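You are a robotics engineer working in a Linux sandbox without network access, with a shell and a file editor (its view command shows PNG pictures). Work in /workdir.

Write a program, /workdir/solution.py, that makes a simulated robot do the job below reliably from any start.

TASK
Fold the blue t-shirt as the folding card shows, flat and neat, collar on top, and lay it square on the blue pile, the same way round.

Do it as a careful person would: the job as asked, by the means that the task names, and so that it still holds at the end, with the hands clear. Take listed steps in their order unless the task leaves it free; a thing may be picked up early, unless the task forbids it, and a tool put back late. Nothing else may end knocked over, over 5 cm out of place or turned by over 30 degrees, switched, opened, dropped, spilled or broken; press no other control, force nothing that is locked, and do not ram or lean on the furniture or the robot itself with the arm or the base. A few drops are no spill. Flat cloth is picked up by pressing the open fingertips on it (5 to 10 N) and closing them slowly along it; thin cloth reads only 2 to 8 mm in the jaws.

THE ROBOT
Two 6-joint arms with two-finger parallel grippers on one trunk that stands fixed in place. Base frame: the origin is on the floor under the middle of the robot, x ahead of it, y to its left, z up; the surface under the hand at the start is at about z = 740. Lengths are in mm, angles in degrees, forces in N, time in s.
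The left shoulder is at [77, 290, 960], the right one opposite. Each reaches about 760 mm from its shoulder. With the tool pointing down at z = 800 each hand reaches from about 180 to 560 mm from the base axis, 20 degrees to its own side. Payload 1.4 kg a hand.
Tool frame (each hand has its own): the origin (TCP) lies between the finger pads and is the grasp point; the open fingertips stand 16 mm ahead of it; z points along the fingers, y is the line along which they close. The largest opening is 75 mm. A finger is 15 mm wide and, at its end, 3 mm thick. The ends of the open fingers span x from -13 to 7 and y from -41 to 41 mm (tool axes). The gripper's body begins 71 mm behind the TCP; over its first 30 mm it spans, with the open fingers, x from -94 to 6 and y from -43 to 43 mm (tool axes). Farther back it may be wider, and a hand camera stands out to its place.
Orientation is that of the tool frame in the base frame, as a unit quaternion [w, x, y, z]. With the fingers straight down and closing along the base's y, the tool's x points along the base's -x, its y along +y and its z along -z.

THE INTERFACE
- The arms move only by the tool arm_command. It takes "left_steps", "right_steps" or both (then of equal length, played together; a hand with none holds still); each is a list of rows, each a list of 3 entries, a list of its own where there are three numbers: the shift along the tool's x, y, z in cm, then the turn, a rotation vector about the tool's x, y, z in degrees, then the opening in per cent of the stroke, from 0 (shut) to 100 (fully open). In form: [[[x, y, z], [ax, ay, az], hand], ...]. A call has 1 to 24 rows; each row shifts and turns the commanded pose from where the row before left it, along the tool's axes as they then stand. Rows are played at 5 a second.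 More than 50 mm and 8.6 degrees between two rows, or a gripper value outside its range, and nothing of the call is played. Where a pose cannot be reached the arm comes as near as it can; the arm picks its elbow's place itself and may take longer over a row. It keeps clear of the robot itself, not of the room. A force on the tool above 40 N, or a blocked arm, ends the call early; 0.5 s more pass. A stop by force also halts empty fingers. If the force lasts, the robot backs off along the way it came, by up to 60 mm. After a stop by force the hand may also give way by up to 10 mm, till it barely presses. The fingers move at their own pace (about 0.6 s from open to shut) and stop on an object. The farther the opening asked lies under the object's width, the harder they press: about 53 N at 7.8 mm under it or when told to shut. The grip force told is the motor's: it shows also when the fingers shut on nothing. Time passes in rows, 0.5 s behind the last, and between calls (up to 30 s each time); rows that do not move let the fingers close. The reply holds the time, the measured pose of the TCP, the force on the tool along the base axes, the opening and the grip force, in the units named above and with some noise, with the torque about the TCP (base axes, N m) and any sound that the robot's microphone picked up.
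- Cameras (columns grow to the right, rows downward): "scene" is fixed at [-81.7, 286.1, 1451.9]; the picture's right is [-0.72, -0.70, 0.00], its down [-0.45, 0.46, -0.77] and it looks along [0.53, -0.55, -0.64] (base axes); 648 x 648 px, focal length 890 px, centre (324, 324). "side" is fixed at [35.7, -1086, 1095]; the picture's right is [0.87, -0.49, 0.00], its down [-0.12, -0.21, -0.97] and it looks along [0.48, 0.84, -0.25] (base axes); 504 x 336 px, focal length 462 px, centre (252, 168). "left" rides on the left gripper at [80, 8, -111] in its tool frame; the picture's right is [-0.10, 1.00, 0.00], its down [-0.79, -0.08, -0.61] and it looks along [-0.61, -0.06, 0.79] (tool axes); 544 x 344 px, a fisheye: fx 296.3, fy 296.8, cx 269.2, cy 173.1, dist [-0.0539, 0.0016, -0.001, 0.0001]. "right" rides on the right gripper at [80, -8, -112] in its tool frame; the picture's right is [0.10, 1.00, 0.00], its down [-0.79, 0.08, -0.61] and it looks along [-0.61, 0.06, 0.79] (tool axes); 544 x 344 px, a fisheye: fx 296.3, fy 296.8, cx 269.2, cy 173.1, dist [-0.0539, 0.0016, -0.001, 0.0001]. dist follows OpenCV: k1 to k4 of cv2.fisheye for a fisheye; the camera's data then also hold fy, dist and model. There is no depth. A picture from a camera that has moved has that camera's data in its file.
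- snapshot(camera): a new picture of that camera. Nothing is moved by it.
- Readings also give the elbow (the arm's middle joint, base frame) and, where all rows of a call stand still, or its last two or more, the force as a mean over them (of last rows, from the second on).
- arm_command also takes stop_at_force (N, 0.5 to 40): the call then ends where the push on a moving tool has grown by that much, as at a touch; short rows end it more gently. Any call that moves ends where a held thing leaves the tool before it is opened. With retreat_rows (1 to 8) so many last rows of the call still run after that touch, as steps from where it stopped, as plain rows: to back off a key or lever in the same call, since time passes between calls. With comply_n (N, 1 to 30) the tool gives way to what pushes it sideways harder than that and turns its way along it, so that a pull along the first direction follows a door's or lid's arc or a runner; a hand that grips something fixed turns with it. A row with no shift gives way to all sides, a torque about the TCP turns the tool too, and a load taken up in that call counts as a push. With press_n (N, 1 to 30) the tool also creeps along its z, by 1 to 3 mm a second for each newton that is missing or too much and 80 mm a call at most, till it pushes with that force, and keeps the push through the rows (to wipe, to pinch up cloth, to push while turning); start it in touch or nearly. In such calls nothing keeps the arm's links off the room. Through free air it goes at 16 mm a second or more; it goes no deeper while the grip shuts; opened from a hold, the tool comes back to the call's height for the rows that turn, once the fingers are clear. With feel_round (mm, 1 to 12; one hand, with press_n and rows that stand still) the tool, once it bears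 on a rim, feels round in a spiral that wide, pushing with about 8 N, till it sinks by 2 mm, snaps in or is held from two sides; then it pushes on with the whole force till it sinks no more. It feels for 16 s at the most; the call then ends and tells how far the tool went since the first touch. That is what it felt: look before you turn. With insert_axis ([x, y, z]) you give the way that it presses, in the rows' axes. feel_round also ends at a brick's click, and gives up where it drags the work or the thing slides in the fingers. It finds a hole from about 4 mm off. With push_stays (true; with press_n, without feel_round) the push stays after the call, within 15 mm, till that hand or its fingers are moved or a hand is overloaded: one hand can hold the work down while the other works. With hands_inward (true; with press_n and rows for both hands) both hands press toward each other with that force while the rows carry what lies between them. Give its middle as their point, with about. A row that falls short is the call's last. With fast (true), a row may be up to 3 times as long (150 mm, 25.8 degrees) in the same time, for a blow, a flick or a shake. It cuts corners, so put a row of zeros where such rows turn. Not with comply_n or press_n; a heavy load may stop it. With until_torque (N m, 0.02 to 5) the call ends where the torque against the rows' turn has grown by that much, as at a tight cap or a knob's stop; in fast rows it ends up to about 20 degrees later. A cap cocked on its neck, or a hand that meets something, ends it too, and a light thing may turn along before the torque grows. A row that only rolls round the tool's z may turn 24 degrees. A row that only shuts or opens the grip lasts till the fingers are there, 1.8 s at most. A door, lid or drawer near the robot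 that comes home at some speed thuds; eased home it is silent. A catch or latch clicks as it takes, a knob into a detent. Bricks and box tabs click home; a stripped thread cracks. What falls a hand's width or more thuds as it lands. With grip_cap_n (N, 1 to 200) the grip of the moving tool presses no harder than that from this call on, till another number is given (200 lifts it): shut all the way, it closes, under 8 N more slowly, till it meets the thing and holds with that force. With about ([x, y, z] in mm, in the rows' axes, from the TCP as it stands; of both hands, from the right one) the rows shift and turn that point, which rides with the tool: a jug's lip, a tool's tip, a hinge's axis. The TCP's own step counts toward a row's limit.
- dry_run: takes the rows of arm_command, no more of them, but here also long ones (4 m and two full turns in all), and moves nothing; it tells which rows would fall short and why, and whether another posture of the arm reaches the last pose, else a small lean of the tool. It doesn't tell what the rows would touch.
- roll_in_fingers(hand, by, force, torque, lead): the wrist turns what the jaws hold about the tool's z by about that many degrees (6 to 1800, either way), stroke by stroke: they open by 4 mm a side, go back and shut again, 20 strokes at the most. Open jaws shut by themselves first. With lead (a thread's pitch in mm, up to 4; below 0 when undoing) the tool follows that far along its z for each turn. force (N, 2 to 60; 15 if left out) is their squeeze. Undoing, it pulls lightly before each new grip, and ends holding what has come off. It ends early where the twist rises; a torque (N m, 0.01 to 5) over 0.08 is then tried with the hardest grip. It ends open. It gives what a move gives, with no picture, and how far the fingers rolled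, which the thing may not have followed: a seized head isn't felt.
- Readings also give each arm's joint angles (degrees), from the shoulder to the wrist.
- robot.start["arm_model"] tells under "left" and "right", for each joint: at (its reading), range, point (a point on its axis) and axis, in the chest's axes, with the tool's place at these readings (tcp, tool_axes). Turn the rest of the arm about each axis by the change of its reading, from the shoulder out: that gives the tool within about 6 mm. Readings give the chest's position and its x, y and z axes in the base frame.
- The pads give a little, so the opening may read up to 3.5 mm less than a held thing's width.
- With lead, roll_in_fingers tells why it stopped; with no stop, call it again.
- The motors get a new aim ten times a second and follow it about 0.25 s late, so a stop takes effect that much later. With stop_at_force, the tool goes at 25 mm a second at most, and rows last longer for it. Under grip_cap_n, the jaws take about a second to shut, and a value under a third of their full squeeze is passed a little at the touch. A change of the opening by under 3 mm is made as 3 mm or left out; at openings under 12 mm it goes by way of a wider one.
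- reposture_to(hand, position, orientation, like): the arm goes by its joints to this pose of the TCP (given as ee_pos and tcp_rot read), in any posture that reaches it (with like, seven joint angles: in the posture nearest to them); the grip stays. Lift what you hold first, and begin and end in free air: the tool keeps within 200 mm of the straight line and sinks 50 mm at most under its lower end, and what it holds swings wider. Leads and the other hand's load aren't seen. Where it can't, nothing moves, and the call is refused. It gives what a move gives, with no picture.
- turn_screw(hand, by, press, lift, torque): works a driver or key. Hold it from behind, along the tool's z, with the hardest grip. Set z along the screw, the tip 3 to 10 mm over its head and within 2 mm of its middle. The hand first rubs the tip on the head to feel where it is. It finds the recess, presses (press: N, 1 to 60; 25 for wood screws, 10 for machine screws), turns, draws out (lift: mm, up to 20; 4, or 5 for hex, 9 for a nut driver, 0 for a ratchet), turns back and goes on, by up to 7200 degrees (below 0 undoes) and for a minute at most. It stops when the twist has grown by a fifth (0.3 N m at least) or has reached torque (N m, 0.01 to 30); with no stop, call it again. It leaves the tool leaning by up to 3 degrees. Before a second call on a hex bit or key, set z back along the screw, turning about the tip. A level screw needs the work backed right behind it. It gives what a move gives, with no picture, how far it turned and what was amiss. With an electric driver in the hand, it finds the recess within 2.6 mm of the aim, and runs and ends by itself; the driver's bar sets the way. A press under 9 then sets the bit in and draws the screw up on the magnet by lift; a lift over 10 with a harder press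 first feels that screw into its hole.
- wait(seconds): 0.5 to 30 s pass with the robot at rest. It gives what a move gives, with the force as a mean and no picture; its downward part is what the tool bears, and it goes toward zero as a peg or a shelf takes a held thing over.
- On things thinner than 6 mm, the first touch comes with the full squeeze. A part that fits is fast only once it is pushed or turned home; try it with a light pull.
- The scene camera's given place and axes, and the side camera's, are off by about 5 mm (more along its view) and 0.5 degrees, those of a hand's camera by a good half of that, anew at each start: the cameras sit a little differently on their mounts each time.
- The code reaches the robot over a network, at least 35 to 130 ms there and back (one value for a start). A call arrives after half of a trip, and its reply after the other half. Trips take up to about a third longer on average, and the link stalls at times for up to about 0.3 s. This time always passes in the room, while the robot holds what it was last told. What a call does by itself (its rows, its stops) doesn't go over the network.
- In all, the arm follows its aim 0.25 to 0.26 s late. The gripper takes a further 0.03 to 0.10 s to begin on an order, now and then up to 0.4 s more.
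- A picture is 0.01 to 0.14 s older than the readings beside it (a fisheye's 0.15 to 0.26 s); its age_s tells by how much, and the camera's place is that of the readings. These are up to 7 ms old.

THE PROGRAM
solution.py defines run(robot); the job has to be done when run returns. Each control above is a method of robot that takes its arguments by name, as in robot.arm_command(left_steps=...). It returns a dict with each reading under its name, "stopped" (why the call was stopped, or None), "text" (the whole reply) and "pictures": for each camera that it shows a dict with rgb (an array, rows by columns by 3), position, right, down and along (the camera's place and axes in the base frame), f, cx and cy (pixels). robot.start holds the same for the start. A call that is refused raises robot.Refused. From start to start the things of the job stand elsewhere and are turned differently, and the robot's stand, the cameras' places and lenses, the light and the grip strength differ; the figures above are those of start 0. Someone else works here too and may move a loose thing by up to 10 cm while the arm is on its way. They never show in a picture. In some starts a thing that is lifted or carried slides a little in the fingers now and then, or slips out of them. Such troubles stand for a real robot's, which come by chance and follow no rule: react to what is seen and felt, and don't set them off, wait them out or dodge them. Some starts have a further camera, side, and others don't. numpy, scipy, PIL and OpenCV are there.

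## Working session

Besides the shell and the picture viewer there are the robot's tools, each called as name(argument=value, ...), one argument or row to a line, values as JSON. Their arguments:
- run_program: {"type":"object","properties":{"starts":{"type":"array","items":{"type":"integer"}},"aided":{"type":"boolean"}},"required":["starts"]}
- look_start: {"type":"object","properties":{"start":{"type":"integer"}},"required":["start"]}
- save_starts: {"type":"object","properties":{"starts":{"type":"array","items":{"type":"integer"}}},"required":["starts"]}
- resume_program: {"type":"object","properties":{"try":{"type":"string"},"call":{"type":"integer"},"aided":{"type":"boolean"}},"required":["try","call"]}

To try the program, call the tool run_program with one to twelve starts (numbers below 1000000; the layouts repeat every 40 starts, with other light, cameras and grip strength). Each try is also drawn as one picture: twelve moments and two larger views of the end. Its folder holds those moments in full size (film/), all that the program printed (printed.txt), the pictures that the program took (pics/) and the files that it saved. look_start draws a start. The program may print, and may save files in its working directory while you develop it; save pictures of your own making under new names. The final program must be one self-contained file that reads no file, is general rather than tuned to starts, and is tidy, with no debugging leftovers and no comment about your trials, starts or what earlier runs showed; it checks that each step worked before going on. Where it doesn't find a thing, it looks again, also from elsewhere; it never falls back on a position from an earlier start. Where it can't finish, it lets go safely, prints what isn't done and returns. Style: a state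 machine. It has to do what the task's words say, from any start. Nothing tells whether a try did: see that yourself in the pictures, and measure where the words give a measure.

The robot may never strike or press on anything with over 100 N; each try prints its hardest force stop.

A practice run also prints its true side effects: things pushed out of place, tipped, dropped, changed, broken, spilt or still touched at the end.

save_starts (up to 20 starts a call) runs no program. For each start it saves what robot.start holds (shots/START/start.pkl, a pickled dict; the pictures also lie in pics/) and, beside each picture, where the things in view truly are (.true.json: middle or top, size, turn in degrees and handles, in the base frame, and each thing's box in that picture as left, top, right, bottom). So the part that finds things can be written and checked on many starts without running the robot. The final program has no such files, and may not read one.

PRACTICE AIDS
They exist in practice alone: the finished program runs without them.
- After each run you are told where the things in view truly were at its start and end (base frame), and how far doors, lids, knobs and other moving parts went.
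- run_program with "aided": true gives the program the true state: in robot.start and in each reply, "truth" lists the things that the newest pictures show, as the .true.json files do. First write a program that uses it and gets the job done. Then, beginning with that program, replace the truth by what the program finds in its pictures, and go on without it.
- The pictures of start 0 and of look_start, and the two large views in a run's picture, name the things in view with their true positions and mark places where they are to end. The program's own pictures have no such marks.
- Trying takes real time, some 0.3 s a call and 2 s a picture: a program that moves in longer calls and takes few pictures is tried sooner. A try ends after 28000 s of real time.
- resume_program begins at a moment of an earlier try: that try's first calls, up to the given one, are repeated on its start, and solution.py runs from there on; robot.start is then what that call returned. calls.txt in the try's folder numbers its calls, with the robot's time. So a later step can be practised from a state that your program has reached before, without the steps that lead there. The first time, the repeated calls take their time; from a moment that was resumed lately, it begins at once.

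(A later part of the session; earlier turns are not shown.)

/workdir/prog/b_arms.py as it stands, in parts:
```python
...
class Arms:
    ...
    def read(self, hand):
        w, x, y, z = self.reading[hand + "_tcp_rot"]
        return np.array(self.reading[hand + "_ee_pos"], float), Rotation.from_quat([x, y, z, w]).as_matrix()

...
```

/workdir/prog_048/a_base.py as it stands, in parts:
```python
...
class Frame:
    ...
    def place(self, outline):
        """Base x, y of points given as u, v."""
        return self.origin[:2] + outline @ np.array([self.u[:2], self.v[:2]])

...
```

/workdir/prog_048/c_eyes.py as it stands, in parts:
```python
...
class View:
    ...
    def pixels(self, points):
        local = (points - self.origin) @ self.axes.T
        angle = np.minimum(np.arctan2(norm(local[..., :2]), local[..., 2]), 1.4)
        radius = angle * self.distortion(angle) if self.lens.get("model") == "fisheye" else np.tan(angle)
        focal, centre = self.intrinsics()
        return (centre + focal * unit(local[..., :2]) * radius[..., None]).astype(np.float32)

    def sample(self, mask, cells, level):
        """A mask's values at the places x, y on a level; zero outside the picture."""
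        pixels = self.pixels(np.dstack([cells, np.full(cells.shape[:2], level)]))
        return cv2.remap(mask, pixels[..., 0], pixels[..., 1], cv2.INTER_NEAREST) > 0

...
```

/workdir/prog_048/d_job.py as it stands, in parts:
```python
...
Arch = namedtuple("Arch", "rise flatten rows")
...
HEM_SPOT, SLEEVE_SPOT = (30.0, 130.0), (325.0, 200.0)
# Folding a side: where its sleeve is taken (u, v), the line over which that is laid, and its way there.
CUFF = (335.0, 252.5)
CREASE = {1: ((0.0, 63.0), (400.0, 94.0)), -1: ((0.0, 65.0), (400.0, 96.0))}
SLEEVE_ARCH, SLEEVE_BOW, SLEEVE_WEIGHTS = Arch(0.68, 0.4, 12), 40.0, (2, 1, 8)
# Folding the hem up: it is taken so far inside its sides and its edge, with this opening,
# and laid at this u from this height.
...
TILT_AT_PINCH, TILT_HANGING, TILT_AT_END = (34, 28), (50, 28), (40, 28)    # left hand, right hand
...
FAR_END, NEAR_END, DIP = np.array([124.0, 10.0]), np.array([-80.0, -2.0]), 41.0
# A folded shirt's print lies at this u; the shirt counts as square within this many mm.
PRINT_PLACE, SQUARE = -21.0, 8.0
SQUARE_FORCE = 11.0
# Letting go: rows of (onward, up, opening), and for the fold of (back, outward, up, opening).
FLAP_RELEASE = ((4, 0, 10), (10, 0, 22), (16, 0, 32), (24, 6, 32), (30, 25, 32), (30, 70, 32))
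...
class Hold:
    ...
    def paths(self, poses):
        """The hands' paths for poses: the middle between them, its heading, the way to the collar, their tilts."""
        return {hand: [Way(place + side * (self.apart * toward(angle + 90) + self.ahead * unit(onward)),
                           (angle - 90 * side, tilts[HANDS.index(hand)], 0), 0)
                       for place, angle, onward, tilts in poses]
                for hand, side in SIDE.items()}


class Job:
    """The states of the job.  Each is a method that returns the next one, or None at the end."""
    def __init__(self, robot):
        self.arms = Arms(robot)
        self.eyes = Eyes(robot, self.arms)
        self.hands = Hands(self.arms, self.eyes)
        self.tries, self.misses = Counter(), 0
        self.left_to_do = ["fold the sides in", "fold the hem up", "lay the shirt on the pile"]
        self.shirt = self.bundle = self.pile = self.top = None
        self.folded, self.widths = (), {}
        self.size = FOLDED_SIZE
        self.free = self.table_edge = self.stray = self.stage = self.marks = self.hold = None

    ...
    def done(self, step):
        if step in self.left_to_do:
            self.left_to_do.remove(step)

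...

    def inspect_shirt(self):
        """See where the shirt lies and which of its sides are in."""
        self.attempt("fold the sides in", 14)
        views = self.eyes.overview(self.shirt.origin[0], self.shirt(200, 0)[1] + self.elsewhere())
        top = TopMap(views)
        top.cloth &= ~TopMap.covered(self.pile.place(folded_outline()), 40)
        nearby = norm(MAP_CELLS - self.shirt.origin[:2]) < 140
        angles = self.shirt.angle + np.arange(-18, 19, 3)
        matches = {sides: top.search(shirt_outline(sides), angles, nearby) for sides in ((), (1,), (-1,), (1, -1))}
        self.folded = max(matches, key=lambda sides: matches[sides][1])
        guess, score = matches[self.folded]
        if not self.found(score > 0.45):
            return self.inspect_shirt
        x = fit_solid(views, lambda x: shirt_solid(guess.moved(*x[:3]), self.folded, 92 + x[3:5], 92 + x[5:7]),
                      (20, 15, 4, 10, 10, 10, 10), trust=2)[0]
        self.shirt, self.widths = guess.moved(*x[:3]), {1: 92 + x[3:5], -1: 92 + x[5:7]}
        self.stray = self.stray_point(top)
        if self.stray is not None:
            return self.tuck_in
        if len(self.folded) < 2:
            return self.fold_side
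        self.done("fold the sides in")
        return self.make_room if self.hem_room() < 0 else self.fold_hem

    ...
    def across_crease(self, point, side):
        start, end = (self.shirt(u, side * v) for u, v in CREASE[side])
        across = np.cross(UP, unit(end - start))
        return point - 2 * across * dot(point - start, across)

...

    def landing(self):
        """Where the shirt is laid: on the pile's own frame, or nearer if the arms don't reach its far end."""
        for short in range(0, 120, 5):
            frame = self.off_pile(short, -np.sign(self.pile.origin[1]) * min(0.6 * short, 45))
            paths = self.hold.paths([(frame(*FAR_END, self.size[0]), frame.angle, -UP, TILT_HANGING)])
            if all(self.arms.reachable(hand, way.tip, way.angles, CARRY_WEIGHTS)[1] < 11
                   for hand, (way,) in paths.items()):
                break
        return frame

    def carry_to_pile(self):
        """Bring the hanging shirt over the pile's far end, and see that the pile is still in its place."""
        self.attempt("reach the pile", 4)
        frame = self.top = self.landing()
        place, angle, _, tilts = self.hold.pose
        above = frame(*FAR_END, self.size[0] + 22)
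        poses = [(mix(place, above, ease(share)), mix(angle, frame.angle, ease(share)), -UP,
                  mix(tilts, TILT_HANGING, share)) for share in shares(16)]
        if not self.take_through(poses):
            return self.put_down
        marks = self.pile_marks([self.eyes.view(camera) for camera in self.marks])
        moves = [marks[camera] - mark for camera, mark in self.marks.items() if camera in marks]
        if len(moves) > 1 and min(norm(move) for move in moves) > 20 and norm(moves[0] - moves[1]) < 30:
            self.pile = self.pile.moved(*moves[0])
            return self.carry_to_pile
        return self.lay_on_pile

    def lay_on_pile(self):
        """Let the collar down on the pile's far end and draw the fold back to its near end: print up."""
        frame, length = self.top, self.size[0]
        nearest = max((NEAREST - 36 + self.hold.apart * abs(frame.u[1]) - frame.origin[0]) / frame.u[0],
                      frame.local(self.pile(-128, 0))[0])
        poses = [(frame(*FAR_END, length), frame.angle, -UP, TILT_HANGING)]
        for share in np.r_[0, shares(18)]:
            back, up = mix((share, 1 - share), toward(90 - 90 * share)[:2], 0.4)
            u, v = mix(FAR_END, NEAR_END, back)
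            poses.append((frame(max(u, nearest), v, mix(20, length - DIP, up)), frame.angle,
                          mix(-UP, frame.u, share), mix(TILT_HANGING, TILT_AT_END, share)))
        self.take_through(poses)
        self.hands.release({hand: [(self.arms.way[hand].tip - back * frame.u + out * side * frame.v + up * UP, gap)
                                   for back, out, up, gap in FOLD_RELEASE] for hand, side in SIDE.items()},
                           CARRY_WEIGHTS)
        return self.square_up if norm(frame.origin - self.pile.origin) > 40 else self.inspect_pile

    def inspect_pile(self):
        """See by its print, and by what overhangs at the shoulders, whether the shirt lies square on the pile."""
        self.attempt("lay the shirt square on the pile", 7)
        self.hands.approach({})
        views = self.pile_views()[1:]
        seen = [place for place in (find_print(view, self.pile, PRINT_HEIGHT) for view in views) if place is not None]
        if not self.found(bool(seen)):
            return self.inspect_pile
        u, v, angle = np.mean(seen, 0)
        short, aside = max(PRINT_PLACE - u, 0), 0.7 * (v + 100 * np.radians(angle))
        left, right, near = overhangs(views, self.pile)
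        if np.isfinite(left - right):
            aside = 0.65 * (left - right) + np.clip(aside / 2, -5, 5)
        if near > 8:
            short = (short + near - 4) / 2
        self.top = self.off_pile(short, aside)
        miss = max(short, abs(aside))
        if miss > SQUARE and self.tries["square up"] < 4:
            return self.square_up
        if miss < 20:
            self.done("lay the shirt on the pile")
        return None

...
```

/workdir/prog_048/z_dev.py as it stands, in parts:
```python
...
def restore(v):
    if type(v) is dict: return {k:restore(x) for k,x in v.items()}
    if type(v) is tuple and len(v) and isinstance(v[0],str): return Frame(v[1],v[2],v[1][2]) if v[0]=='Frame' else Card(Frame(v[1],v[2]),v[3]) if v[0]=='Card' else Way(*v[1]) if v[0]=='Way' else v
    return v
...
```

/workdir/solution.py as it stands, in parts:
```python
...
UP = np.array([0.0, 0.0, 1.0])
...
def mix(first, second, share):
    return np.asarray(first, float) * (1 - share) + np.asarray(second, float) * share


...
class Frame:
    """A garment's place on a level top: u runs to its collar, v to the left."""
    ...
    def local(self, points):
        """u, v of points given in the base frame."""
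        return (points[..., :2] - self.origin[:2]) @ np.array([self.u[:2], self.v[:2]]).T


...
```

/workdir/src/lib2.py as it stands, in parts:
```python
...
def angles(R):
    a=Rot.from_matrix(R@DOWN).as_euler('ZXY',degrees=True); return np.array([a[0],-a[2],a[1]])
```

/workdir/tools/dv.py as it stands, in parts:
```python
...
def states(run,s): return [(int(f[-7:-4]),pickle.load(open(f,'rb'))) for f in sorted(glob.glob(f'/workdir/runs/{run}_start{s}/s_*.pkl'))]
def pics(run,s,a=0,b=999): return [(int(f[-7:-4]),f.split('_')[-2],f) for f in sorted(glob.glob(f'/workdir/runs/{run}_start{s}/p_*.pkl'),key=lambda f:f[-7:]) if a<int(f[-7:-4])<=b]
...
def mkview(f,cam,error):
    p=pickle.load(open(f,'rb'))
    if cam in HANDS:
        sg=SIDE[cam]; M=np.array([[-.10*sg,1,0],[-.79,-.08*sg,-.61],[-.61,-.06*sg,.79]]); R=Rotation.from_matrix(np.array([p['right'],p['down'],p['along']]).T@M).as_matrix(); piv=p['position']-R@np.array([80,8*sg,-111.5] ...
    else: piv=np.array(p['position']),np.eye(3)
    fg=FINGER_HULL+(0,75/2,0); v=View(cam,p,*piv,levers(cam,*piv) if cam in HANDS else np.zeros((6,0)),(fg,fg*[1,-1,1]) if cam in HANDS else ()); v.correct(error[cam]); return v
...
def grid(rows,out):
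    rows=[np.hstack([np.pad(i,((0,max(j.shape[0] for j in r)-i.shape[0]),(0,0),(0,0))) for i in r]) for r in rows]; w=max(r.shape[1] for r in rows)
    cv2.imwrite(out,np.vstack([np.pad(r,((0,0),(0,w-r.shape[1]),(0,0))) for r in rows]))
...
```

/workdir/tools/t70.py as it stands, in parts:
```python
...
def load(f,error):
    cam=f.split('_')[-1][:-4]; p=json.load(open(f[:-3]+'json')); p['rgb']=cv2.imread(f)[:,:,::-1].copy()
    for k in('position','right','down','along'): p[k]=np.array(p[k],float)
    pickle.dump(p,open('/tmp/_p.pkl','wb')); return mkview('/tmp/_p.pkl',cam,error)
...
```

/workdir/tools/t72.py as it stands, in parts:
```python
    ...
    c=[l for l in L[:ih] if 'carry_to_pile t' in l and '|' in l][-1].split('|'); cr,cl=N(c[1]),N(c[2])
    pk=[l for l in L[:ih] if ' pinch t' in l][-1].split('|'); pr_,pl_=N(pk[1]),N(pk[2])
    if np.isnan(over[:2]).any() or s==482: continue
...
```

View /workdir/v/a1.png

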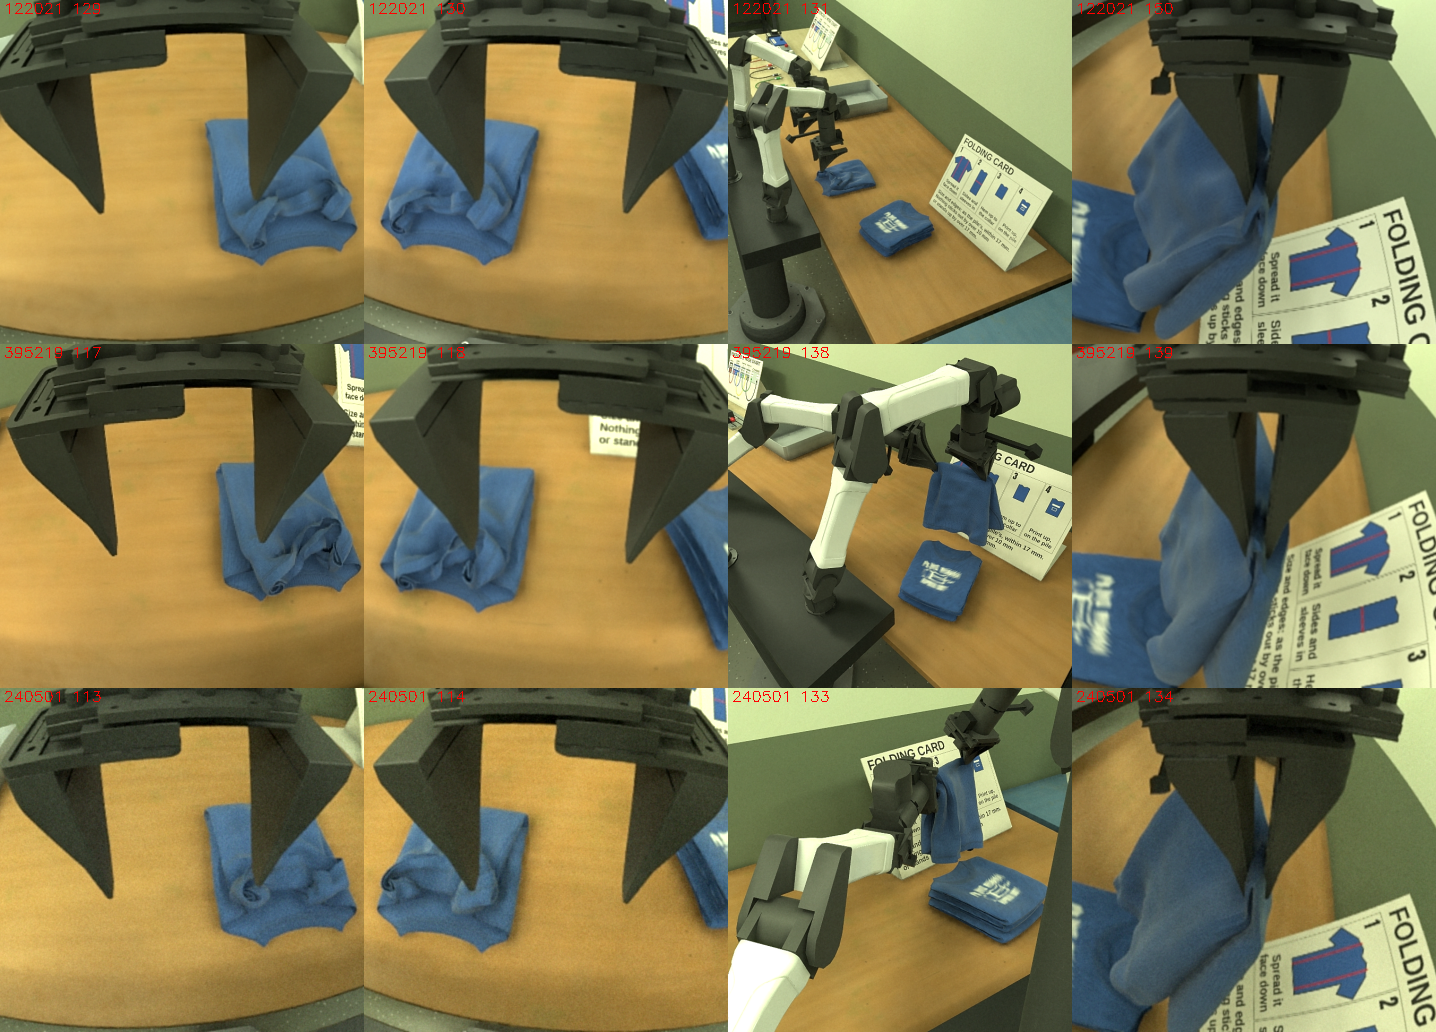

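```bash
cd /workdir; sed -i "s/if ' pinch t' in l\]/if ' pinch t' in l or ' close t' in l]/" tools/t72.py; python3 tools/t72.py 037 038 039 040 045; grep -h "^CREASE\|^FOLD_INSET\|^HEM_INSET\|/ 2 + [0-9]*$" runs/03[7-9]_start{249,13,285}/solution.py runs/040_start400/solution.py runs/045_start441/solution.py 2>/dev/null| cut -c1-130
```

```text
49
    osum mean   18.6 sd  13.6  r(osum)  1.00 slope  1.00  r(ol)  0.71 r(or)  0.79
      ol mean    8.2 sd   8.4  r(osum)  0.71 slope  1.14  r(ol)  1.00 r(or)  0.12
     orr mean   10.4 sd   9.7  r(osum)  0.79 slope  1.10  r(ol)  0.12 r(or)  1.00
     len mean  222.2 sd   5.9  r(osum)  0.23 slope  0.54  r(ol) -0.07 r(or)  0.39
      wf mean  171.2 sd   9.0  r(osum)  0.44 slope  0.67  r(ol)  0.45 r(or)  0.22
      ws mean  175.8 sd   8.8  r(osum)  0.38 slope  0.59  r(ol)  0.46 r(or)  0.13
      ap mean  110.2 sd  11.3  r(osum)  0.55 slope  0.66  r(ol)  0.63 r(or)  0.23
 stretch mean  -61.0 sd   8.0  r(osum)  0.28 slope  0.48  r(ol)  0.37 r(or)  0.07
      du mean   -4.4 sd   5.7  r(osum)  0.38 slope  0.91  r(ol)  0.36 r(or)  0.22
      dz mean    0.6 sd   7.4  r(osum)  0.27 slope  0.49  r(ol)  0.17 r(or)  0.23
      pa mean   -1.9 sd  11.2  r(osum)  0.51 slope  0.62  r(ol)  0.15 r(or)  0.59
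      px mean  365.2 sd  41.7  r(osum) -0.14 slope -0.05  r(ol)  0.01 r(or) -0.21
      py mean -388.9 sd  56.4  r(osum)  0.15 slope  0.04  r(ol)  0.25 r(or) -0.00
     bhl mean  -47.1 sd  16.1  r(osum) -0.01 slope -0.01  r(ol) -0.22 r(or)  0.18
     bhr mean   50.7 sd  18.2  r(osum)  0.20 slope  0.15  r(ol) -0.13 r(or)  0.39
    bhem mean   97.7 sd  17.1  r(osum)  0.23 slope  0.18  r(ol)  0.07 r(or)  0.25
     bhu mean   81.7 sd  12.3  r(osum)  0.03 slope  0.03  r(ol)  0.15 r(or) -0.10
    hemL mean   77.8 sd   5.8  r(osum)  0.28 slope  0.65  r(ol)  0.41 r(or)  0.03
     shL mean   85.5 sd   4.9  r(osum)  0.30 slope  0.84  r(ol)  0.21 r(or)  0.24
    hemR mean   75.5 sd   7.6  r(osum)  0.49 slope  0.88  r(ol)  0.46 r(or)  0.28
     shR mean   87.8 sd   5.0  r(osum)  0.24 slope  0.65  r(ol)  0.27 r(or)  0.10
      tl mean   92.3 sd  13.0  r(osum) -0.49 slope -0.51  r(ol) -0.32 r(or) -0.41
      tr mean   16.0 sd   7.3  r(osum) -0.28 slope -0.51  r(ol) -0.04 r(or) -0.35
      hz mean   60.8 sd  12.8  r(osum)  0.02 slope  0.02  r(ol) -0.19 r(or)  0.19
     hnk mean   -5.6 sd  14.3  r(osum) -0.33 slope -0.31  r(ol) -0.06 r(or) -0.41
    hhem mean   84.2 sd  25.0  r(osum)  0.78 slope  0.42  r(ol)  0.64 r(or)  0.54
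     hhl mean   32.6 sd  18.3  r(osum)  0.66 slope  0.49  r(ol)  0.64 r(or)  0.36
      nz mean   50.8 sd   6.8  r(osum) -0.30 slope -0.61  r(ol) -0.38 r(or) -0.09
      gl mean    6.2 sd   1.1  r(osum) -0.20 slope -2.52  r(ol) -0.23 r(or) -0.08
      gr mean    6.4 sd   0.9  r(osum) -0.06 slope -0.95  r(ol) -0.27 r(or)  0.15
     lnk mean   -1.7 sd  19.2  r(osum) -0.42 slope -0.29  r(ol) -0.00 r(or) -0.58
   split mean   53.8 sd  28.2  r(osum)  0.65 slope  0.31  r(ol)  0.50 r(or)  0.47
('wf', 'ws') [ 0.5   0.28 18.57] resid 12.0
('wf', 'ws', 'pa') [ 0.42  0.37  0.63 18.57] resid 9.8
('wf', 'ws', 'pa', 'len') [ 0.4   0.43  0.58  0.43 18.57] resid 9.5
('bhem', 'pa', 'ws') [1.000e-02 6.500e-01 6.300e-01 1.857e+01] resid 10.3
('bhem', 'pa', 'ws', 'wf', 'len') [ 0.03  0.57  0.43  0.38  0.46 18.57] resid 9.5
('ap', 'pa', 'len') [ 0.63  0.53  0.39 18.57] resid 9.1
CREASE = {1: ((0.0, 60.0), (400.0, 91.0)), -1: ((0.0, 62.0), (400.0, 93.0))}
FOLD_INSET, FOLD_DEPTH, FOLD_OPENING = 24.0, 34.0, 58.0
        self.middle, self.apart = (left + right) / 2, norm(left - right) / 2 + 4
CREASE = {1: ((0.0, 60.0), (400.0, 91.0)), -1: ((0.0, 62.0), (400.0, 93.0))}
HEM_INSET, HEM_DEPTH, HEM_OPENING, HEM_END, HEM_HEIGHT = 15.0, 41.0, 36.0, 414.0, 33.0
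FOLD_INSET, FOLD_DEPTH, FOLD_OPENING = 24.0, 34.0, 58.0
        self.middle, self.apart = (left + right) / 2, norm(left - right) / 2 + 4
CREASE = {1: ((0.0, 60.0), (400.0, 91.0)), -1: ((0.0, 62.0), (400.0, 93.0))}
HEM_INSET, HEM_DEPTH, HEM_OPENING, HEM_END, HEM_HEIGHT = 15.0, 41.0, 36.0, 414.0, 33.0
FOLD_INSET, FOLD_DEPTH, FOLD_OPENING = 26.0, 40.0, 60.0
        self.middle, self.apart = (left + right) / 2, norm(left - right) / 2 + 4
CREASE = {1: ((0.0, 63.0), (400.0, 94.0)), -1: ((0.0, 65.0), (400.0, 96.0))}
HEM_INSET, HEM_DEPTH, HEM_OPENING, HEM_END, HEM_HEIGHT = 15.0, 41.0, 36.0, 409.0, 33.0
FOLD_INSET, FOLD_DEPTH, FOLD_OPENING = 26.0, 37.0, 59.0
        self.middle, self.apart = (left + right) / 2, norm(left - right) / 2 + 4
CREASE = {1: ((0.0, 63.0), (400.0, 94.0)), -1: ((0.0, 65.0), (400.0, 96.0))}
HEM_INSET, HEM_DEPTH, HEM_OPENING, HEM_END, HEM_HEIGHT = 15.0, 41.0, 36.0, 409.0, 33.0
FOLD_INSET, FOLD_DEPTH, FOLD_OPENING = 26.0, 37.0, 59.0
        self.middle, self.apart = (left + right) / 2, norm(left - right) / 2 + 4
```

```bash
cd /workdir; cat >> tools/t72.py <<'E'
print()
for k in K: print('%s %.2f'%(k,np.corrcoef(X[k],X['pa'])[0,1]),end='; ')
print()
E
cat > tools/t73.py <<'E'
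import re,glob,sys,numpy as np
N=lambda s:np.array([float(x) for x in re.findall(r'-?\d+\.?\d*|nan',s.replace('np.float64','').replace('array',''))])
rows=[]
for r in sys.argv[1:]:
  for f in sorted(glob.glob(f'/workdir/runs/{r}_start*/log.txt')):
    s=int(f.split('start')[1].split('/')[0]); L=open(f).read().split('\n')
    try:
        ih=[i for i,l in enumerate(L) if l.startswith(' T hang')][-1]; il=[i for i,l in enumerate(L) if l.startswith(' T lay')][-1]; fin=[i for i,l in enumerate(L) if l.startswith(' T FINAL')][0]
    except IndexError: continue
    if 'over' not in L[fin-1]: continue
    over=N(L[fin-1].split('over')[1]); pile=N([l for l in L if l.startswith(' pile ')][-1]); pa=pile[2]; h=N(L[ih]); la=N(L[il]); ht=N(L[ih+1])
    c=[l for l in L[:ih] if 'carry_to_pile t' in l and '|' in l][-1].split('|'); cr,cl=N(c[1]),N(c[2])
    c=[l for l in L[:il] if 'lay_on_pile t' in l and '|' in l][-1].split('|'); er,el=N(c[1]),N(c[2])
    rows.append((pa,f"{s:4d} P{pile[0]:4.0f}{pile[1]:5.0f}{pa:4.0f} hang L{cl[3]-pa+90:4.0f}{cl[4]:4.0f}{cl[5]:4.0f} R{cr[3]-pa-90:4.0f}{cr[4]:4.0f}{cr[5]:4.0f} end L{el[3]-pa+90:4.0f}{el[4]:4.0f}{el[5]:4.0f} R{er[3]-pa-90:4.0f}{er[4]:4.0f}{er[5]:4.0f} nk{h[13]-(ht[1]+ht[4])/2:4.0f}{la[13]:4.0f} o{over[0]:4.0f}{over[1]:4.0f}"))
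for w,t in sorted(rows): print(t)
E
python3 tools/t72.py 037 038 039 040 045 | tail -1; python3 tools/t73.py 037 039 040 045
```

```text
osum 0.51; ol 0.15; orr 0.59; len 0.19; wf 0.04; ws -0.05; ap 0.09; stretch 0.08; du 0.36; dz -0.02; pa 1.00; px -0.08; py 0.05; bhl 0.08; bhr 0.30; bhem 0.24; bhu -0.04; hemL -0.09; shL 0.15; hemR 0.09; shR -0.02; tl -0.60; tr -0.61; hz 0.05; hnk -0.39; hhem 0.42; hhl 0.19; nz 0.06; gl 0.21; gr 0.14; lnk -0.40; split 0.26; 
 375 P 330 -326 -22 hang L  22  88  24 R  -4  28 -11 end L   0  40   0 R   3  20   5 nk  -6  -1 o  15  -0
 302 P 354 -456 -19 hang L  45 105  -4 R   5  19 -20 end L  11  53   5 R  -0  10  10 nk  -4 -11 o  -2 nan
 472 P 418 -305 -18 hang L  42  98   6 R  -2  28 -14 end L   0  40   2 R   0  28   0 nk  19  22 o  17   4
 403 P 372 -359 -18 hang L  50 106  -8 R  -4  25 -17 end L  -0  44   3 R  -0  28   0 nk  -2  -5 o  -3   6
 422 P 357 -451 -18 hang L  46 106  -4 R   2  18 -21 end L   7  50   6 R  -4  10  10 nk -18  20 o  16 nan
 312 P 416 -298 -18 hang L  37  97   7 R  -3  28 -14 end L  -0  40   0 R  -0  28   0 nk   4  14 o  12   4
 262 P 358 -450 -18 hang L  44 106  -5 R  -4  20 -17 end L   2  47   4 R  -6  14   7 nk   2  15 o  -3  12
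 253 P 390 -394 -17 hang L  48 106  -7 R  -4  24 -18 end L   2  46   3 R  -1  24   0 nk  30  17 o   8   6
 260 P 382 -490 -13 hang L  37 106  -6 R  -8  10 -16 end L  -0  54   6 R -16   4   9 nk  14  27 o  -0  -4
 276 P 322 -380 -13 hang L  26  95  10 R  -3  24 -18 end L  -0  43   2 R  -5  16   6 nk   9  -3 o  -5   2
 300 P 386 -489 -12 hang L  38 104  -2 R   0   7 -18 end L  14  64   3 R  -8   0   8 nk -18  60 o   9   0
 308 P 317 -372  -9 hang L  17  88  12 R  -2  22 -17 end L   1  40   1 R  -8  14   3 nk -24 -13 o   7   6
 307 P 346 -362  -4 hang L  13  90   9 R  -7  22 -19 end L  -1  42   1 R -10  12   7 nk  -6  -7 o  -1   3
 285 P 408 -340  -4 hang L  21  92  12 R  -3  24 -23 end L  -0  42   4 R  -3  22   4 nk -23 -20 o   2  -0
 256 P 392 -424  -4 hang L  36 104  -2 R  -5  14 -18 end L   2  54   3 R -12   8   7 nk -11  -5 o   2   2
 445 P 401 -338  -3 hang L  17  90  10 R  -4  22 -25 end L   0  42   1 R  -3  19   3 nk  -8 -23 o   4  21
 321 P 436 -337  -2 hang L  32 101   0 R  -4  25 -24 end L  -0  47   3 R  -2  20   2 nk   6  -2 o   1   0
 319 P 364 -446  -2 hang L  31 106  -4 R  -9  12 -20 end L   4  58   6 R -16  -2  14 nk -26   3 o  11   9
 279 P 362 -447  -2 hang L  30 105  -4 R -10  10 -18 end L   2  56   4 R -20   1  12 nk   6  23 o  13  -0
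 281 P 436 -339  -2 hang L  29 100   4 R  -3  23 -29 end L   2  45   2 R  -5  18   4 nk   0  -2 o  13  14
 441 P 430 -339  -2 hang L  25  96   8 R  -2  22 -26 end L   0  44   3 R  -5  18   2 nk  -8 -15 o  12  12
 439 P 361 -446  -2 hang L  31 104  -2 R -10  13 -18 end L   4  61   2 R -18   0   8 nk -11   1 o   2   7
 411 P 295 -440  -1 hang L  18  96   3 R -10   8 -15 end L   3  56 -16 R -20  -2  16 nk  -0   8 o  14   8
 294 P 346 -377   0 hang L  10  86  10 R  -4  16 -19 end L  -0  44   1 R -10   8  10 nk -16 -17 o  19   5
 417 P 310 -433   1 hang L  14  96   8 R  -9  10 -18 end L   0  56  -8 R -19   0  12 nk -34 -31 o  21  26
 249 P 330 -481   3 hang L  23 105  -2 R -19   6 -16 end L  -7  74 -14 R -30 -10   8 nk -12  -2 o   1  13
 409 P 327 -480   4 hang L  21 105  -2 R -16   0 -15 end L  -2  74 -15 R -29 -12   9 nk -22 -11 o  21  16
 402 P 472 -284   4 hang L  16  88   4 R  -3  22 -30 end L   0  40   0 R  -6  22   3 nk  -8 -13 o  12   3
 407 P 316 -374   4 hang L   5  74   7 R  -6  16 -18 end L   0  42  -4 R -15   8  10 nk -10  -7 o  23  10
 277 P 384 -376   4 hang L  12  86  12 R  -6  16 -24 end L  -0  46   2 R -12   9  10 nk -14 -38 o  32  31
 482 P 472 -281   5 hang L  11  84  14 R  -2  22 -31 end L   0  40   0 R  -8  22   3 nk -68 -61 o  24  21
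 400 P 306 -451   5 hang L  14 100   4 R -11   6 -18 end L  -2  65 -10 R -21  -4  19 nk  -2  -2 o  -0   8
 393 P 309 -330   7 hang L   2  64   4 R  -6  19 -18 end L  -1  41  -8 R -10   4  12 nk  -6   8 o   8  15
 290 P 344 -435   7 hang L  14  98   4 R  -9   8 -21 end L   2  60   4 R -21   4  14 nk -26 -10 o  -1   9
 303 P 307 -425   8 hang L   4  84   6 R -13   8 -18 end L  -3  57 -11 R -23  -5  16 nk  -8 -21 o   2  22
 408 P 362 -337  11 hang L   2  70   6 R  -7  14 -20 end L   0  40   0 R -14   7  12 nk -18 -12 o  21  26
 404 P 352 -338  11 hang L   2  68   6 R -10  11 -20 end L   0  40   0 R -19   2   6 nk -13   5 o  14  27
 412 P 368 -385  15 hang L   3  80   2 R -12   6 -21 end L   0  52  -1 R -22  -4  12 nk   2  -6 o   1  26
 259 P 366 -417  18 hang L   2  84   3 R -16  10 -21 end L  -1  62  -2 R -23   0  28 nk  -8 -29 o  -0  39
 299 P 366 -414  18 hang L   4  82   7 R -13   4 -18 end L   1  62   0 R -26  -2  14 nk -30 -19 o   1  19
 471 P 424 -318  30 hang L   0  64   4 R  -9   5 -22 end L   0  46  -0 R -21   4  13 nk -18  -4 o  12  13
```

```bash
cd /workdir; ls v/t04*.txt; (python3 tools/plain.py 048 v/t048.txt v/p48.png | cut -c1-110 > /tmp/o48.txt &  python3 tools/plain.py 041 v/t041.txt v/p41.png 2>&1| cut -c1-110 > /tmp/o41.txt; wait) ; cat /tmp/o41.txt /tmp/o48.txt; nproc
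```

```text
v/t041.txt
v/t048.txt
1001 neck [93. -7.] outline: left 96 right -108 near -128 far 113 view off [-15.  38.   4.]
1003 neck [106.  -1.] outline: left 97 right -94 near -126 far 122 view off [-6. -1.  2.]
1004 neck [104.  -7.] outline: left 104 right -103 near -125 far 107 view off [-2.  3.  1.]
1005 neck [ 93. -23.] outline: left 102 right -104 near -130 far 112 view off [19.  4.  1.]
1006 neck [104.   2.] outline: left 109 right -105 near -126 far 116 view off [ 6. -3.  2.]
1007 neck [98.  4.] outline: left 99 right -98 near -128 far 112 view off [ 0. -6.  1.]
1008 neck [110.   1.] outline: left 106 right -98 near -127 far 120 view off [ 0. -8. -1.]
1009 neck [99.  9.] outline: left 96 right -99 near -119 far 113 view off [-17.  -8.   0.]
1010 neck [96. -9.] outline: left 98 right -106 near -123 far 106 view off [0. 0. 1.]
1011 neck [101.   9.] outline: left 113 right -92 near -121 far 112 view off [-11. -11.  -1.]
1012 neck [97. -8.] outline: left 106 right -102 near -123 far 111 view off [ 0. -3.  1.]
201593 neck [100.  -2.] outline: left 92 right -98 near -122 far 112 view off [-2. -3.  1.]
369601 neck [86. -2.] outline: left 88 right -92 near -125 far 105 view off [7. 8. 2.]
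122021 neck [97. -3.] outline: left 116 right -113 near -127 far 111 view off [15. -0. -0.]
672978 neck [98. -7.] outline: left 100 right -100 near -127 far 113 view off [1. 7. 2.]
168634 neck [103.  13.] outline: left 105 right -101 near -118 far 121 view off [-10. -11.   1.]
395219 neck [92. 10.] outline: left 118 right -126 near -122 far 116 view off [-5. -4.  2.]
240501 neck [ 89. -25.] outline: left 106 right -109 near -125 far 117 view off [11. -2.  1.]
2Traceback (most recent call last):
  File "/workdir/tools/plain.py", line 15, in <module>
    vs=[load(f,err) for f in first]; sh=TopMap(vs[:3]).search(shirt_outline(),range(-44,45,4),np.ones(MAP_CELLS.shape[:2],bool))[0]
        ~~~~^^^^^^^
  File "/workdir/tools/plain.py", line 7, in load
    pickle.dump(p,open('/tmp/_p.pkl','wb')); return mkview('/tmp/_p.pkl',cam,error)
                                                    ~~~~~~^^^^^^^^^^^^^^^^^^^^^^^^^
  File "/workdir/tools/dv.py", line 10, in mkview
    p=pickle.load(open(f,'rb'))
_pickle.UnpicklingError: invalid load key, '\x00'.
```

```bash
cd /workdir; sed -i "s#'/tmp/_p.pkl'#'/tmp/_p%d.pkl'%os.getpid()#g" tools/plain.py tools/t70.py; (python3 tools/plain.py 048 v/t048.txt v/p48.png | cut -c1-110 > /tmp/o48.txt &  python3 tools/plain.py 041 v/t041.txt v/p41.png 2>&1| cut -c1-110 > /tmp/o41.txt; wait) ; cat /tmp/o41.txt /tmp/o48.txt | awk '{for(i=1;i<=NF;i++){if($i=="left")l=$(i+1); if($i=="right")r=$(i+1)}; printf "%s:%d ",$1,l-r; s+=l-r; q+=(l-r)^2; n++} END{print "\nmean",s/n,"sd",sqrt(q/n-(s/n)^2)}'
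cat >> tools/t72.py <<'E'
for ks in(('ap','ws','pa'),('ap','ws','tl'),('ap','ws','tr'),('ap','ws','tl','tr'),('ap','ws','pa','tl'),('ap','ws','pa','hemL','hemR'),('pa','hemL','hemR','shL','shR'),('pa','wf','stretch','ws')):
    A=np.c_[np.array([X[k]-X[k].mean() for k in ks]).T,np.ones(len(D))]; c=np.linalg.lstsq(A,X['osum'],rcond=None)[0]; r=(X['osum']-A@c).std(); se=r*np.sqrt(np.diag(np.linalg.inv(A.T@A)))
    print(' '.join('%s %.2f±%.2f'%t for t in zip(ks,c,se)),'resid',r.round(1))
E
python3 tools/t72.py 037 038 039 040 045 | tail -8
python3 - <<'E'
import pickle,glob
f=sorted(glob.glob('/workdir/runs/039_start321/p_end*'))[0]; t=pickle.load(open(f,'rb'))['truth']; print(t['shirt']); print(t[2])
E
```

```text
1001:208 1003:191 1004:207 1005:206 1006:214 1007:197 1008:204 1009:195 1010:204 1011:205 1012:208 201593:190 369601:180 122021:229 672978:200 168634:206 395219:244 240501:215 315990:203 591210:208 285184:201 17274:190 488007:212 
mean 205.087 sd 12.9242
ap 0.50±0.15 ws 0.25±0.19 pa 0.59±0.12 resid 9.2
ap 0.42±0.18 ws 0.20±0.21 tl -0.35±0.13 resid 10.5
ap 0.64±0.16 ws 0.19±0.21 tr -0.68±0.20 resid 10.2
ap 0.47±0.16 ws 0.25±0.19 tl -0.32±0.11 tr -0.63±0.19 resid 9.4
ap 0.49±0.16 ws 0.25±0.19 pa 0.57±0.15 tl -0.03±0.14 resid 9.2
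ap 0.36±0.16 ws 0.22±0.19 pa 0.58±0.12 hemL -0.00±0.27 hemR 0.41±0.21 resid 8.9
pa 0.59±0.12 hemL 0.34±0.27 hemR 0.61±0.20 shL 0.21±0.30 shR 0.62±0.27 resid 9.3
pa 0.59±0.12 wf 0.56±0.19 stretch 0.45±0.17 ws 0.21±0.20 resid 9.2
{'name': 'blue t-shirt', 'centre': [404.0, -344.0, 822.0], 'corners': [[503.0, -426.0, 812.0], [518.0, -283.0, 821.0], [326.0, -263.0, 822.0], [316.0, -408.0, 830.0]], 'top_z': 849.0, 'own_corners': [[494.0, -326.0, 824.0], [491.0, -384.0, 815.0], [452.0, -277.0, 814.0], [416.0, -403.0, 824.0]], 'lies_open': 0.21, 'neck': [504.0, -348.0, 815.0]}
{'name': 'folded blue t-shirt', 'centre': [428.0, -342.0, 792.0], 'size': [189.0, 229.0, 21.0], 'yaw': -94.0, 'tilt': 0, 'foot_top_z': [782.0, 802.0]}
```

```bash
cd /workdir; cat > tools/t74.py <<'E'
import sys; sys.path.insert(0,'/workdir/tools'); from dv import *
ims=[]
for a in sys.argv[2:]:
    run,s=a.split(':'); st=states(run,s); n,d=[(n,d) for n,d in st if d['name']=='fold_hem'][0]
    job=restore(d['job']); err=restore(d['eyes'])['error']; F=job['shirt']
    ps=[p for p in pics(run,s,0,n) if 'inspect_shirt' in p[2]][-3:]; vs={c:mkview(f,c,err) for _,c,f in ps}
    uu,vv=np.meshgrid(np.arange(470,-20,-1/1.),np.arange(120,-120,-1/1.),indexing='ij'); cells=F.place(np.dstack([uu,vv])); acc=[]
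    for c in('left','right'):
        v=vs[c]; px=v.pixels(np.dstack([cells,np.full(uu.shape,752.)])); im=cv2.remap(v.lens['rgb'][:,:,::-1].copy(),px[...,0],px[...,1],cv2.INTER_CUBIC).astype(np.float32)
        acc.append((np.clip(im*min(3,235/np.percentile(im.max(2),80)),0,255),v.sample(v.shown,cells,752.)))
    useL=np.where(acc[0][1]&acc[1][1],vv>0,acc[0][1]); im=np.ascontiguousarray(np.where(useL[...,None],acc[0][0],acc[1][0]).astype(np.uint8))
    cv2.putText(im,s,(3,13),0,.5,(0,0,0),1); ims.append(im)
grid([ims[i:i+6] for i in range(0,len(ims),6)],sys.argv[1])
E
python3 tools/t74.py v/a3.png 039:321 039:307 039:302 039:299 039:290 037:259
```

```text
(no output)
```

View /workdir/v/a3.png

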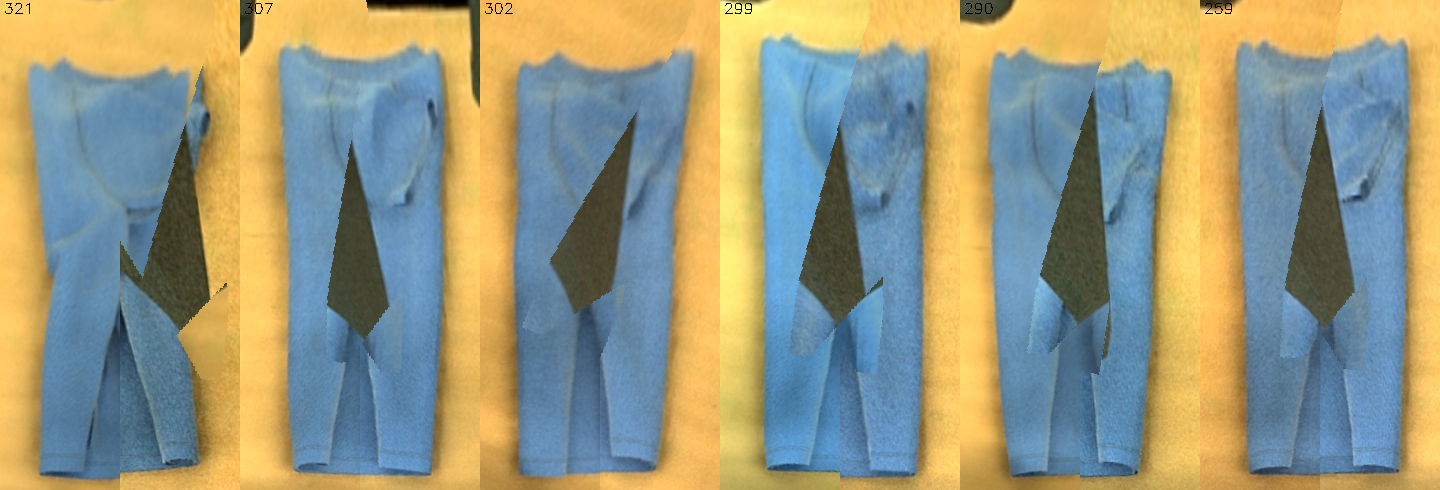

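```bash
cd /workdir; python3 - <<'E'
p='prog/d_job.py'; s=open(p).read()
def rep(a,b):
    global s
    assert s.count(a)==1,(s.count(a),a); s=s.replace(a,b)
rep('''# Folding a side: where its sleeve is taken (u, v), the line over which that is laid, and its way there.
CUFF = (335.0, 252.5)
CREASE = {1: ((0.0, 63.0), (400.0, 94.0)), -1: ((0.0, 65.0), (400.0, 96.0))}
SLEEVE_ARCH, SLEEVE_BOW, SLEEVE_WEIGHTS = Arch(0.68, 0.4, 12), 40.0, (2, 1, 8)
''','''# Folding a side: where its sleeve is taken (u, v), and its way over.
CUFF = (335.0, 252.5)
SLEEVE_ARCH, SLEEVE_BOW, SLEEVE_WEIGHTS = Arch(0.68, 0.4, 12), 40.0, (2, 1, 8)
# The line over which a side is laid: at each u, its v for a pile turned by these angles.  Over a pile that is
# turned to the left the hands tilt inward less, so the hanging shirt spreads more and swings to the right.
PILE_TURNS = (-18.0, 0.0, 18.0)
CREASE = {0.0: (64.0, 61.0, 56.0), 400.0: (95.0, 92.0, 92.0)}
SWING = (0.0, 0.0, 7.0)
''')
rep('''        start, end = (self.shirt(u, side * v) for u, v in CREASE[side])
''','''        start, end = (self.shirt(u, side * np.interp(self.pile.angle, PILE_TURNS, v) - 1) for u, v in CREASE.items())
''')
rep('''    def landing(self):
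''','''    def far_end(self):
        """u, v on the pile over which the hands let the collar down."""
        return FAR_END + (0, np.interp(self.pile.angle, PILE_TURNS, SWING))

    def landing(self):
''')
rep('''            paths = self.hold.paths([(frame(*FAR_END, self.size[0]), frame.angle, -UP, TILT_HANGING)])''','''            paths = self.hold.paths([(frame(*self.far_end(), self.size[0]), frame.angle, -UP, TILT_HANGING)])''')
rep('''above = frame(*FAR_END, self.size[0] + 22)''','''above = frame(*self.far_end(), self.size[0] + 22)''')
rep('''poses = [(frame(*FAR_END, length), frame.angle, -UP, TILT_HANGING)]''','''poses = [(frame(*self.far_end(), length), frame.angle, -UP, TILT_HANGING)]''')
rep('''u, v = mix(FAR_END, NEAR_END, back)''','''u, v = mix(self.far_end(), NEAR_END, back)''')
rep('''"lay the shirt on the pile"]''','''"lay the shirt on the pile",
                           "get it square and no wider than the pile"]''')
rep('''            return self.inspect_pile
        u, v, angle = np.mean(seen, 0)
''','''            return self.inspect_pile
        self.done("lay the shirt on the pile")
        u, v, angle = np.mean(seen, 0)
''')
rep('''        if miss < 20:
            self.done("lay the shirt on the pile")
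''','''        if miss < 20 and np.nansum([left, right]) < WIDEST:
            self.done("get it square and no wider than the pile")
''')
rep('''PRINT_PLACE, SQUARE = -21.0, 8.0
''','''PRINT_PLACE, SQUARE = -21.0, 8.0
WIDEST = 37.0      # what a neat shirt may seem to overhang at both shoulders together, seen from above the pile
''')
open(p,'w').write(s)
E
cat tools/mk.sh; tools/mk.sh final; awk 'length>120' solution.py; diff prog_048/solution.py solution.py | grep -c '^[<>]'; python3 - <<'E'
import sys; sys.path.insert(0,'/workdir')
import solution as S, numpy as np, types
for pa in(-25,-18,-9,0,9,18,30):
    j=S.Job.__new__(S.Job); j.shirt=S.Frame((250,0),0); j.pile=S.Frame((400,-400),pa,802)
    print(pa,[j.shirt.local(j.across_crease(j.shirt(335,s*240),s)).round(1) for s in(1,-1)],j.far_end(),j.pile(*j.far_end(),200).round())
import importlib.util
sp=importlib.util.spec_from_file_location('old','/workdir/prog_048/solution.py'); O=importlib.util.module_from_spec(sp); sp.loader.exec_module(O)
j=O.Job.__new__(O.Job); j.shirt=O.Frame((250,0),0); print('048',[j.shirt.local(j.across_crease(j.shirt(335,s*240),s)).round(1) for s in(1,-1)])
r=np.random.default_rng().integers(2000,1000000,12); print(r.tolist(),(r%40).tolist())
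E
python3 -m pyflakes solution.py 2>&1 | head; ls tools | tr '\n' ' '
```

```text
#!/bin/bash
# mk.sh [variant file]: dev build;  mk.sh final: the plain program
cd /workdir; if [ "$1" = final ]; then cat prog/[a-d]_*.py > solution.py; else cat prog/[a-d]_*.py prog/z_dev.py $1 > solution.py; fi; python3 -m py_compile solution.py
31
-25 [array([358.3, -60.3]), array([358. ,  56.3])] [124.  10.] [ 517. -443. 1002.]
-18 [array([358.3, -60.3]), array([358. ,  56.3])] [124.  10.] [ 521. -429. 1002.]
-9 [array([358.5, -63.3]), array([358.2,  59.3])] [124.  10.] [ 524. -410. 1002.]
0 [array([358.7, -66.2]), array([358.4,  62.3])] [124.  10.] [ 524. -390. 1002.]
9 [array([360.7, -66.7]), array([360.4,  62.8])] [124.   13.5] [ 520. -367. 1002.]
18 [array([362.6, -67.2]), array([362.3,  63.2])] [124.  17.] [ 513. -346. 1002.]
30 [array([362.6, -67.2]), array([362.3,  63.2])] [124.  17.] [ 499. -323. 1002.]
048 [array([358.3, -60.3]), array([358. ,  56.3])]
[707050, 332995, 430856, 86792, 685277, 210641, 747403, 813117, 815560, 690822, 824074, 424573] [10, 35, 16, 32, 37, 1, 3, 37, 0, 22, 34, 13]
python3.13: No module named pyflakes
coll.py coll2.py common.py dv.py fake.py film.py hm.py hov.py k.py lay.py lay.sh mk.sh mont.py own.sh pin.py plain.py pv.py rows.py rv.py scenes.py seq.sh sides.sh sum.sh survey.py t1.py t10.py t11.py t12.py t13.py t14.py t15.py t16.py t18.py t19.py t2.py t20.py t21.py t22.py t23.py t24.py t25.py t26.py t27.py t28.py t29.py t3.py t30.py t31.py t32.py t33.py t34.py t35.py t36.py t37.py t38.py t39.py t4.py t40.py t41.py t42.py t43.py t44.py t45.py t46.py t47.py t48.py t5.py t50.py t51.py t52.py t53.py t54.py t55.py t56.py t57.py t58.py t59.py t6.py t60.py t61.py t62.py t63.py t64.py t65.py t66.py t67.py t68.py t69.py t7.py t70.py t71.py t72.py t73.py t74.py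 t8.py t9.py top.py 
```

```bash
cd /workdir; sed -i 's/side \* np.interp(self.pile.angle, PILE_TURNS, v) - 1) for/side * np.interp(self.pile.angle, PILE_TURNS, v)) for/' prog/d_job.py; tools/mk.sh final; diff prog_048/solution.py solution.py; mkdir -p prog_049; cp prog/*.py solution.py prog_049/
```

```text
923c923
< # Folding a side: where its sleeve is taken (u, v), the line over which that is laid, and its way there.
---
> # Folding a side: where its sleeve is taken (u, v), and its way over.
925d924
< CREASE = {1: ((0.0, 63.0), (400.0, 94.0)), -1: ((0.0, 65.0), (400.0, 96.0))}
926a926,930
> # The line over which a side is laid: at each u, its v for a pile turned by these angles.  Over a pile that is
> # turned to the left the hands tilt inward less, so the hanging shirt spreads more and swings to the right.
> PILE_TURNS = (-18.0, 0.0, 18.0)
> CREASE = {0.0: (64.0, 61.0, 56.0), 400.0: (95.0, 92.0, 92.0)}
> SWING = (0.0, 0.0, 7.0)
937a942
> WIDEST = 37.0      # what a neat shirt may seem to overhang at both shoulders together, seen from above the pile
976c981,982
<         self.left_to_do = ["fold the sides in", "fold the hem up", "lay the shirt on the pile"]
---
>         self.left_to_do = ["fold the sides in", "fold the hem up", "lay the shirt on the pile",
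>                            "get it square and no wider than the pile"]
1152c1158
<         start, end = (self.shirt(u, side * v) for u, v in CREASE[side])
---
>         start, end = (self.shirt(u, side * np.interp(self.pile.angle, PILE_TURNS, v)) for u, v in CREASE.items())
1313a1320,1323
>     def far_end(self):
>         """u, v on the pile over which the hands let the collar down."""
>         return FAR_END + (0, np.interp(self.pile.angle, PILE_TURNS, SWING))
> 
1318c1328
<             paths = self.hold.paths([(frame(*FAR_END, self.size[0]), frame.angle, -UP, TILT_HANGING)])
---
>             paths = self.hold.paths([(frame(*self.far_end(), self.size[0]), frame.angle, -UP, TILT_HANGING)])
1329c1339
<         above = frame(*FAR_END, self.size[0] + 22)
---
>         above = frame(*self.far_end(), self.size[0] + 22)
1346c1356
<         poses = [(frame(*FAR_END, length), frame.angle, -UP, TILT_HANGING)]
---
>         poses = [(frame(*self.far_end(), length), frame.angle, -UP, TILT_HANGING)]
1349c1359
<             u, v = mix(FAR_END, NEAR_END, back)
---
>             u, v = mix(self.far_end(), NEAR_END, back)
1365a1376
>         self.done("lay the shirt on the pile")
1377,1378c1388,1389
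<         if miss < 20:
<             self.done("lay the shirt on the pile")
---
>         if miss < 20 and np.nansum([left, right]) < WIDEST:
>             self.done("get it square and no wider than the pile")
```

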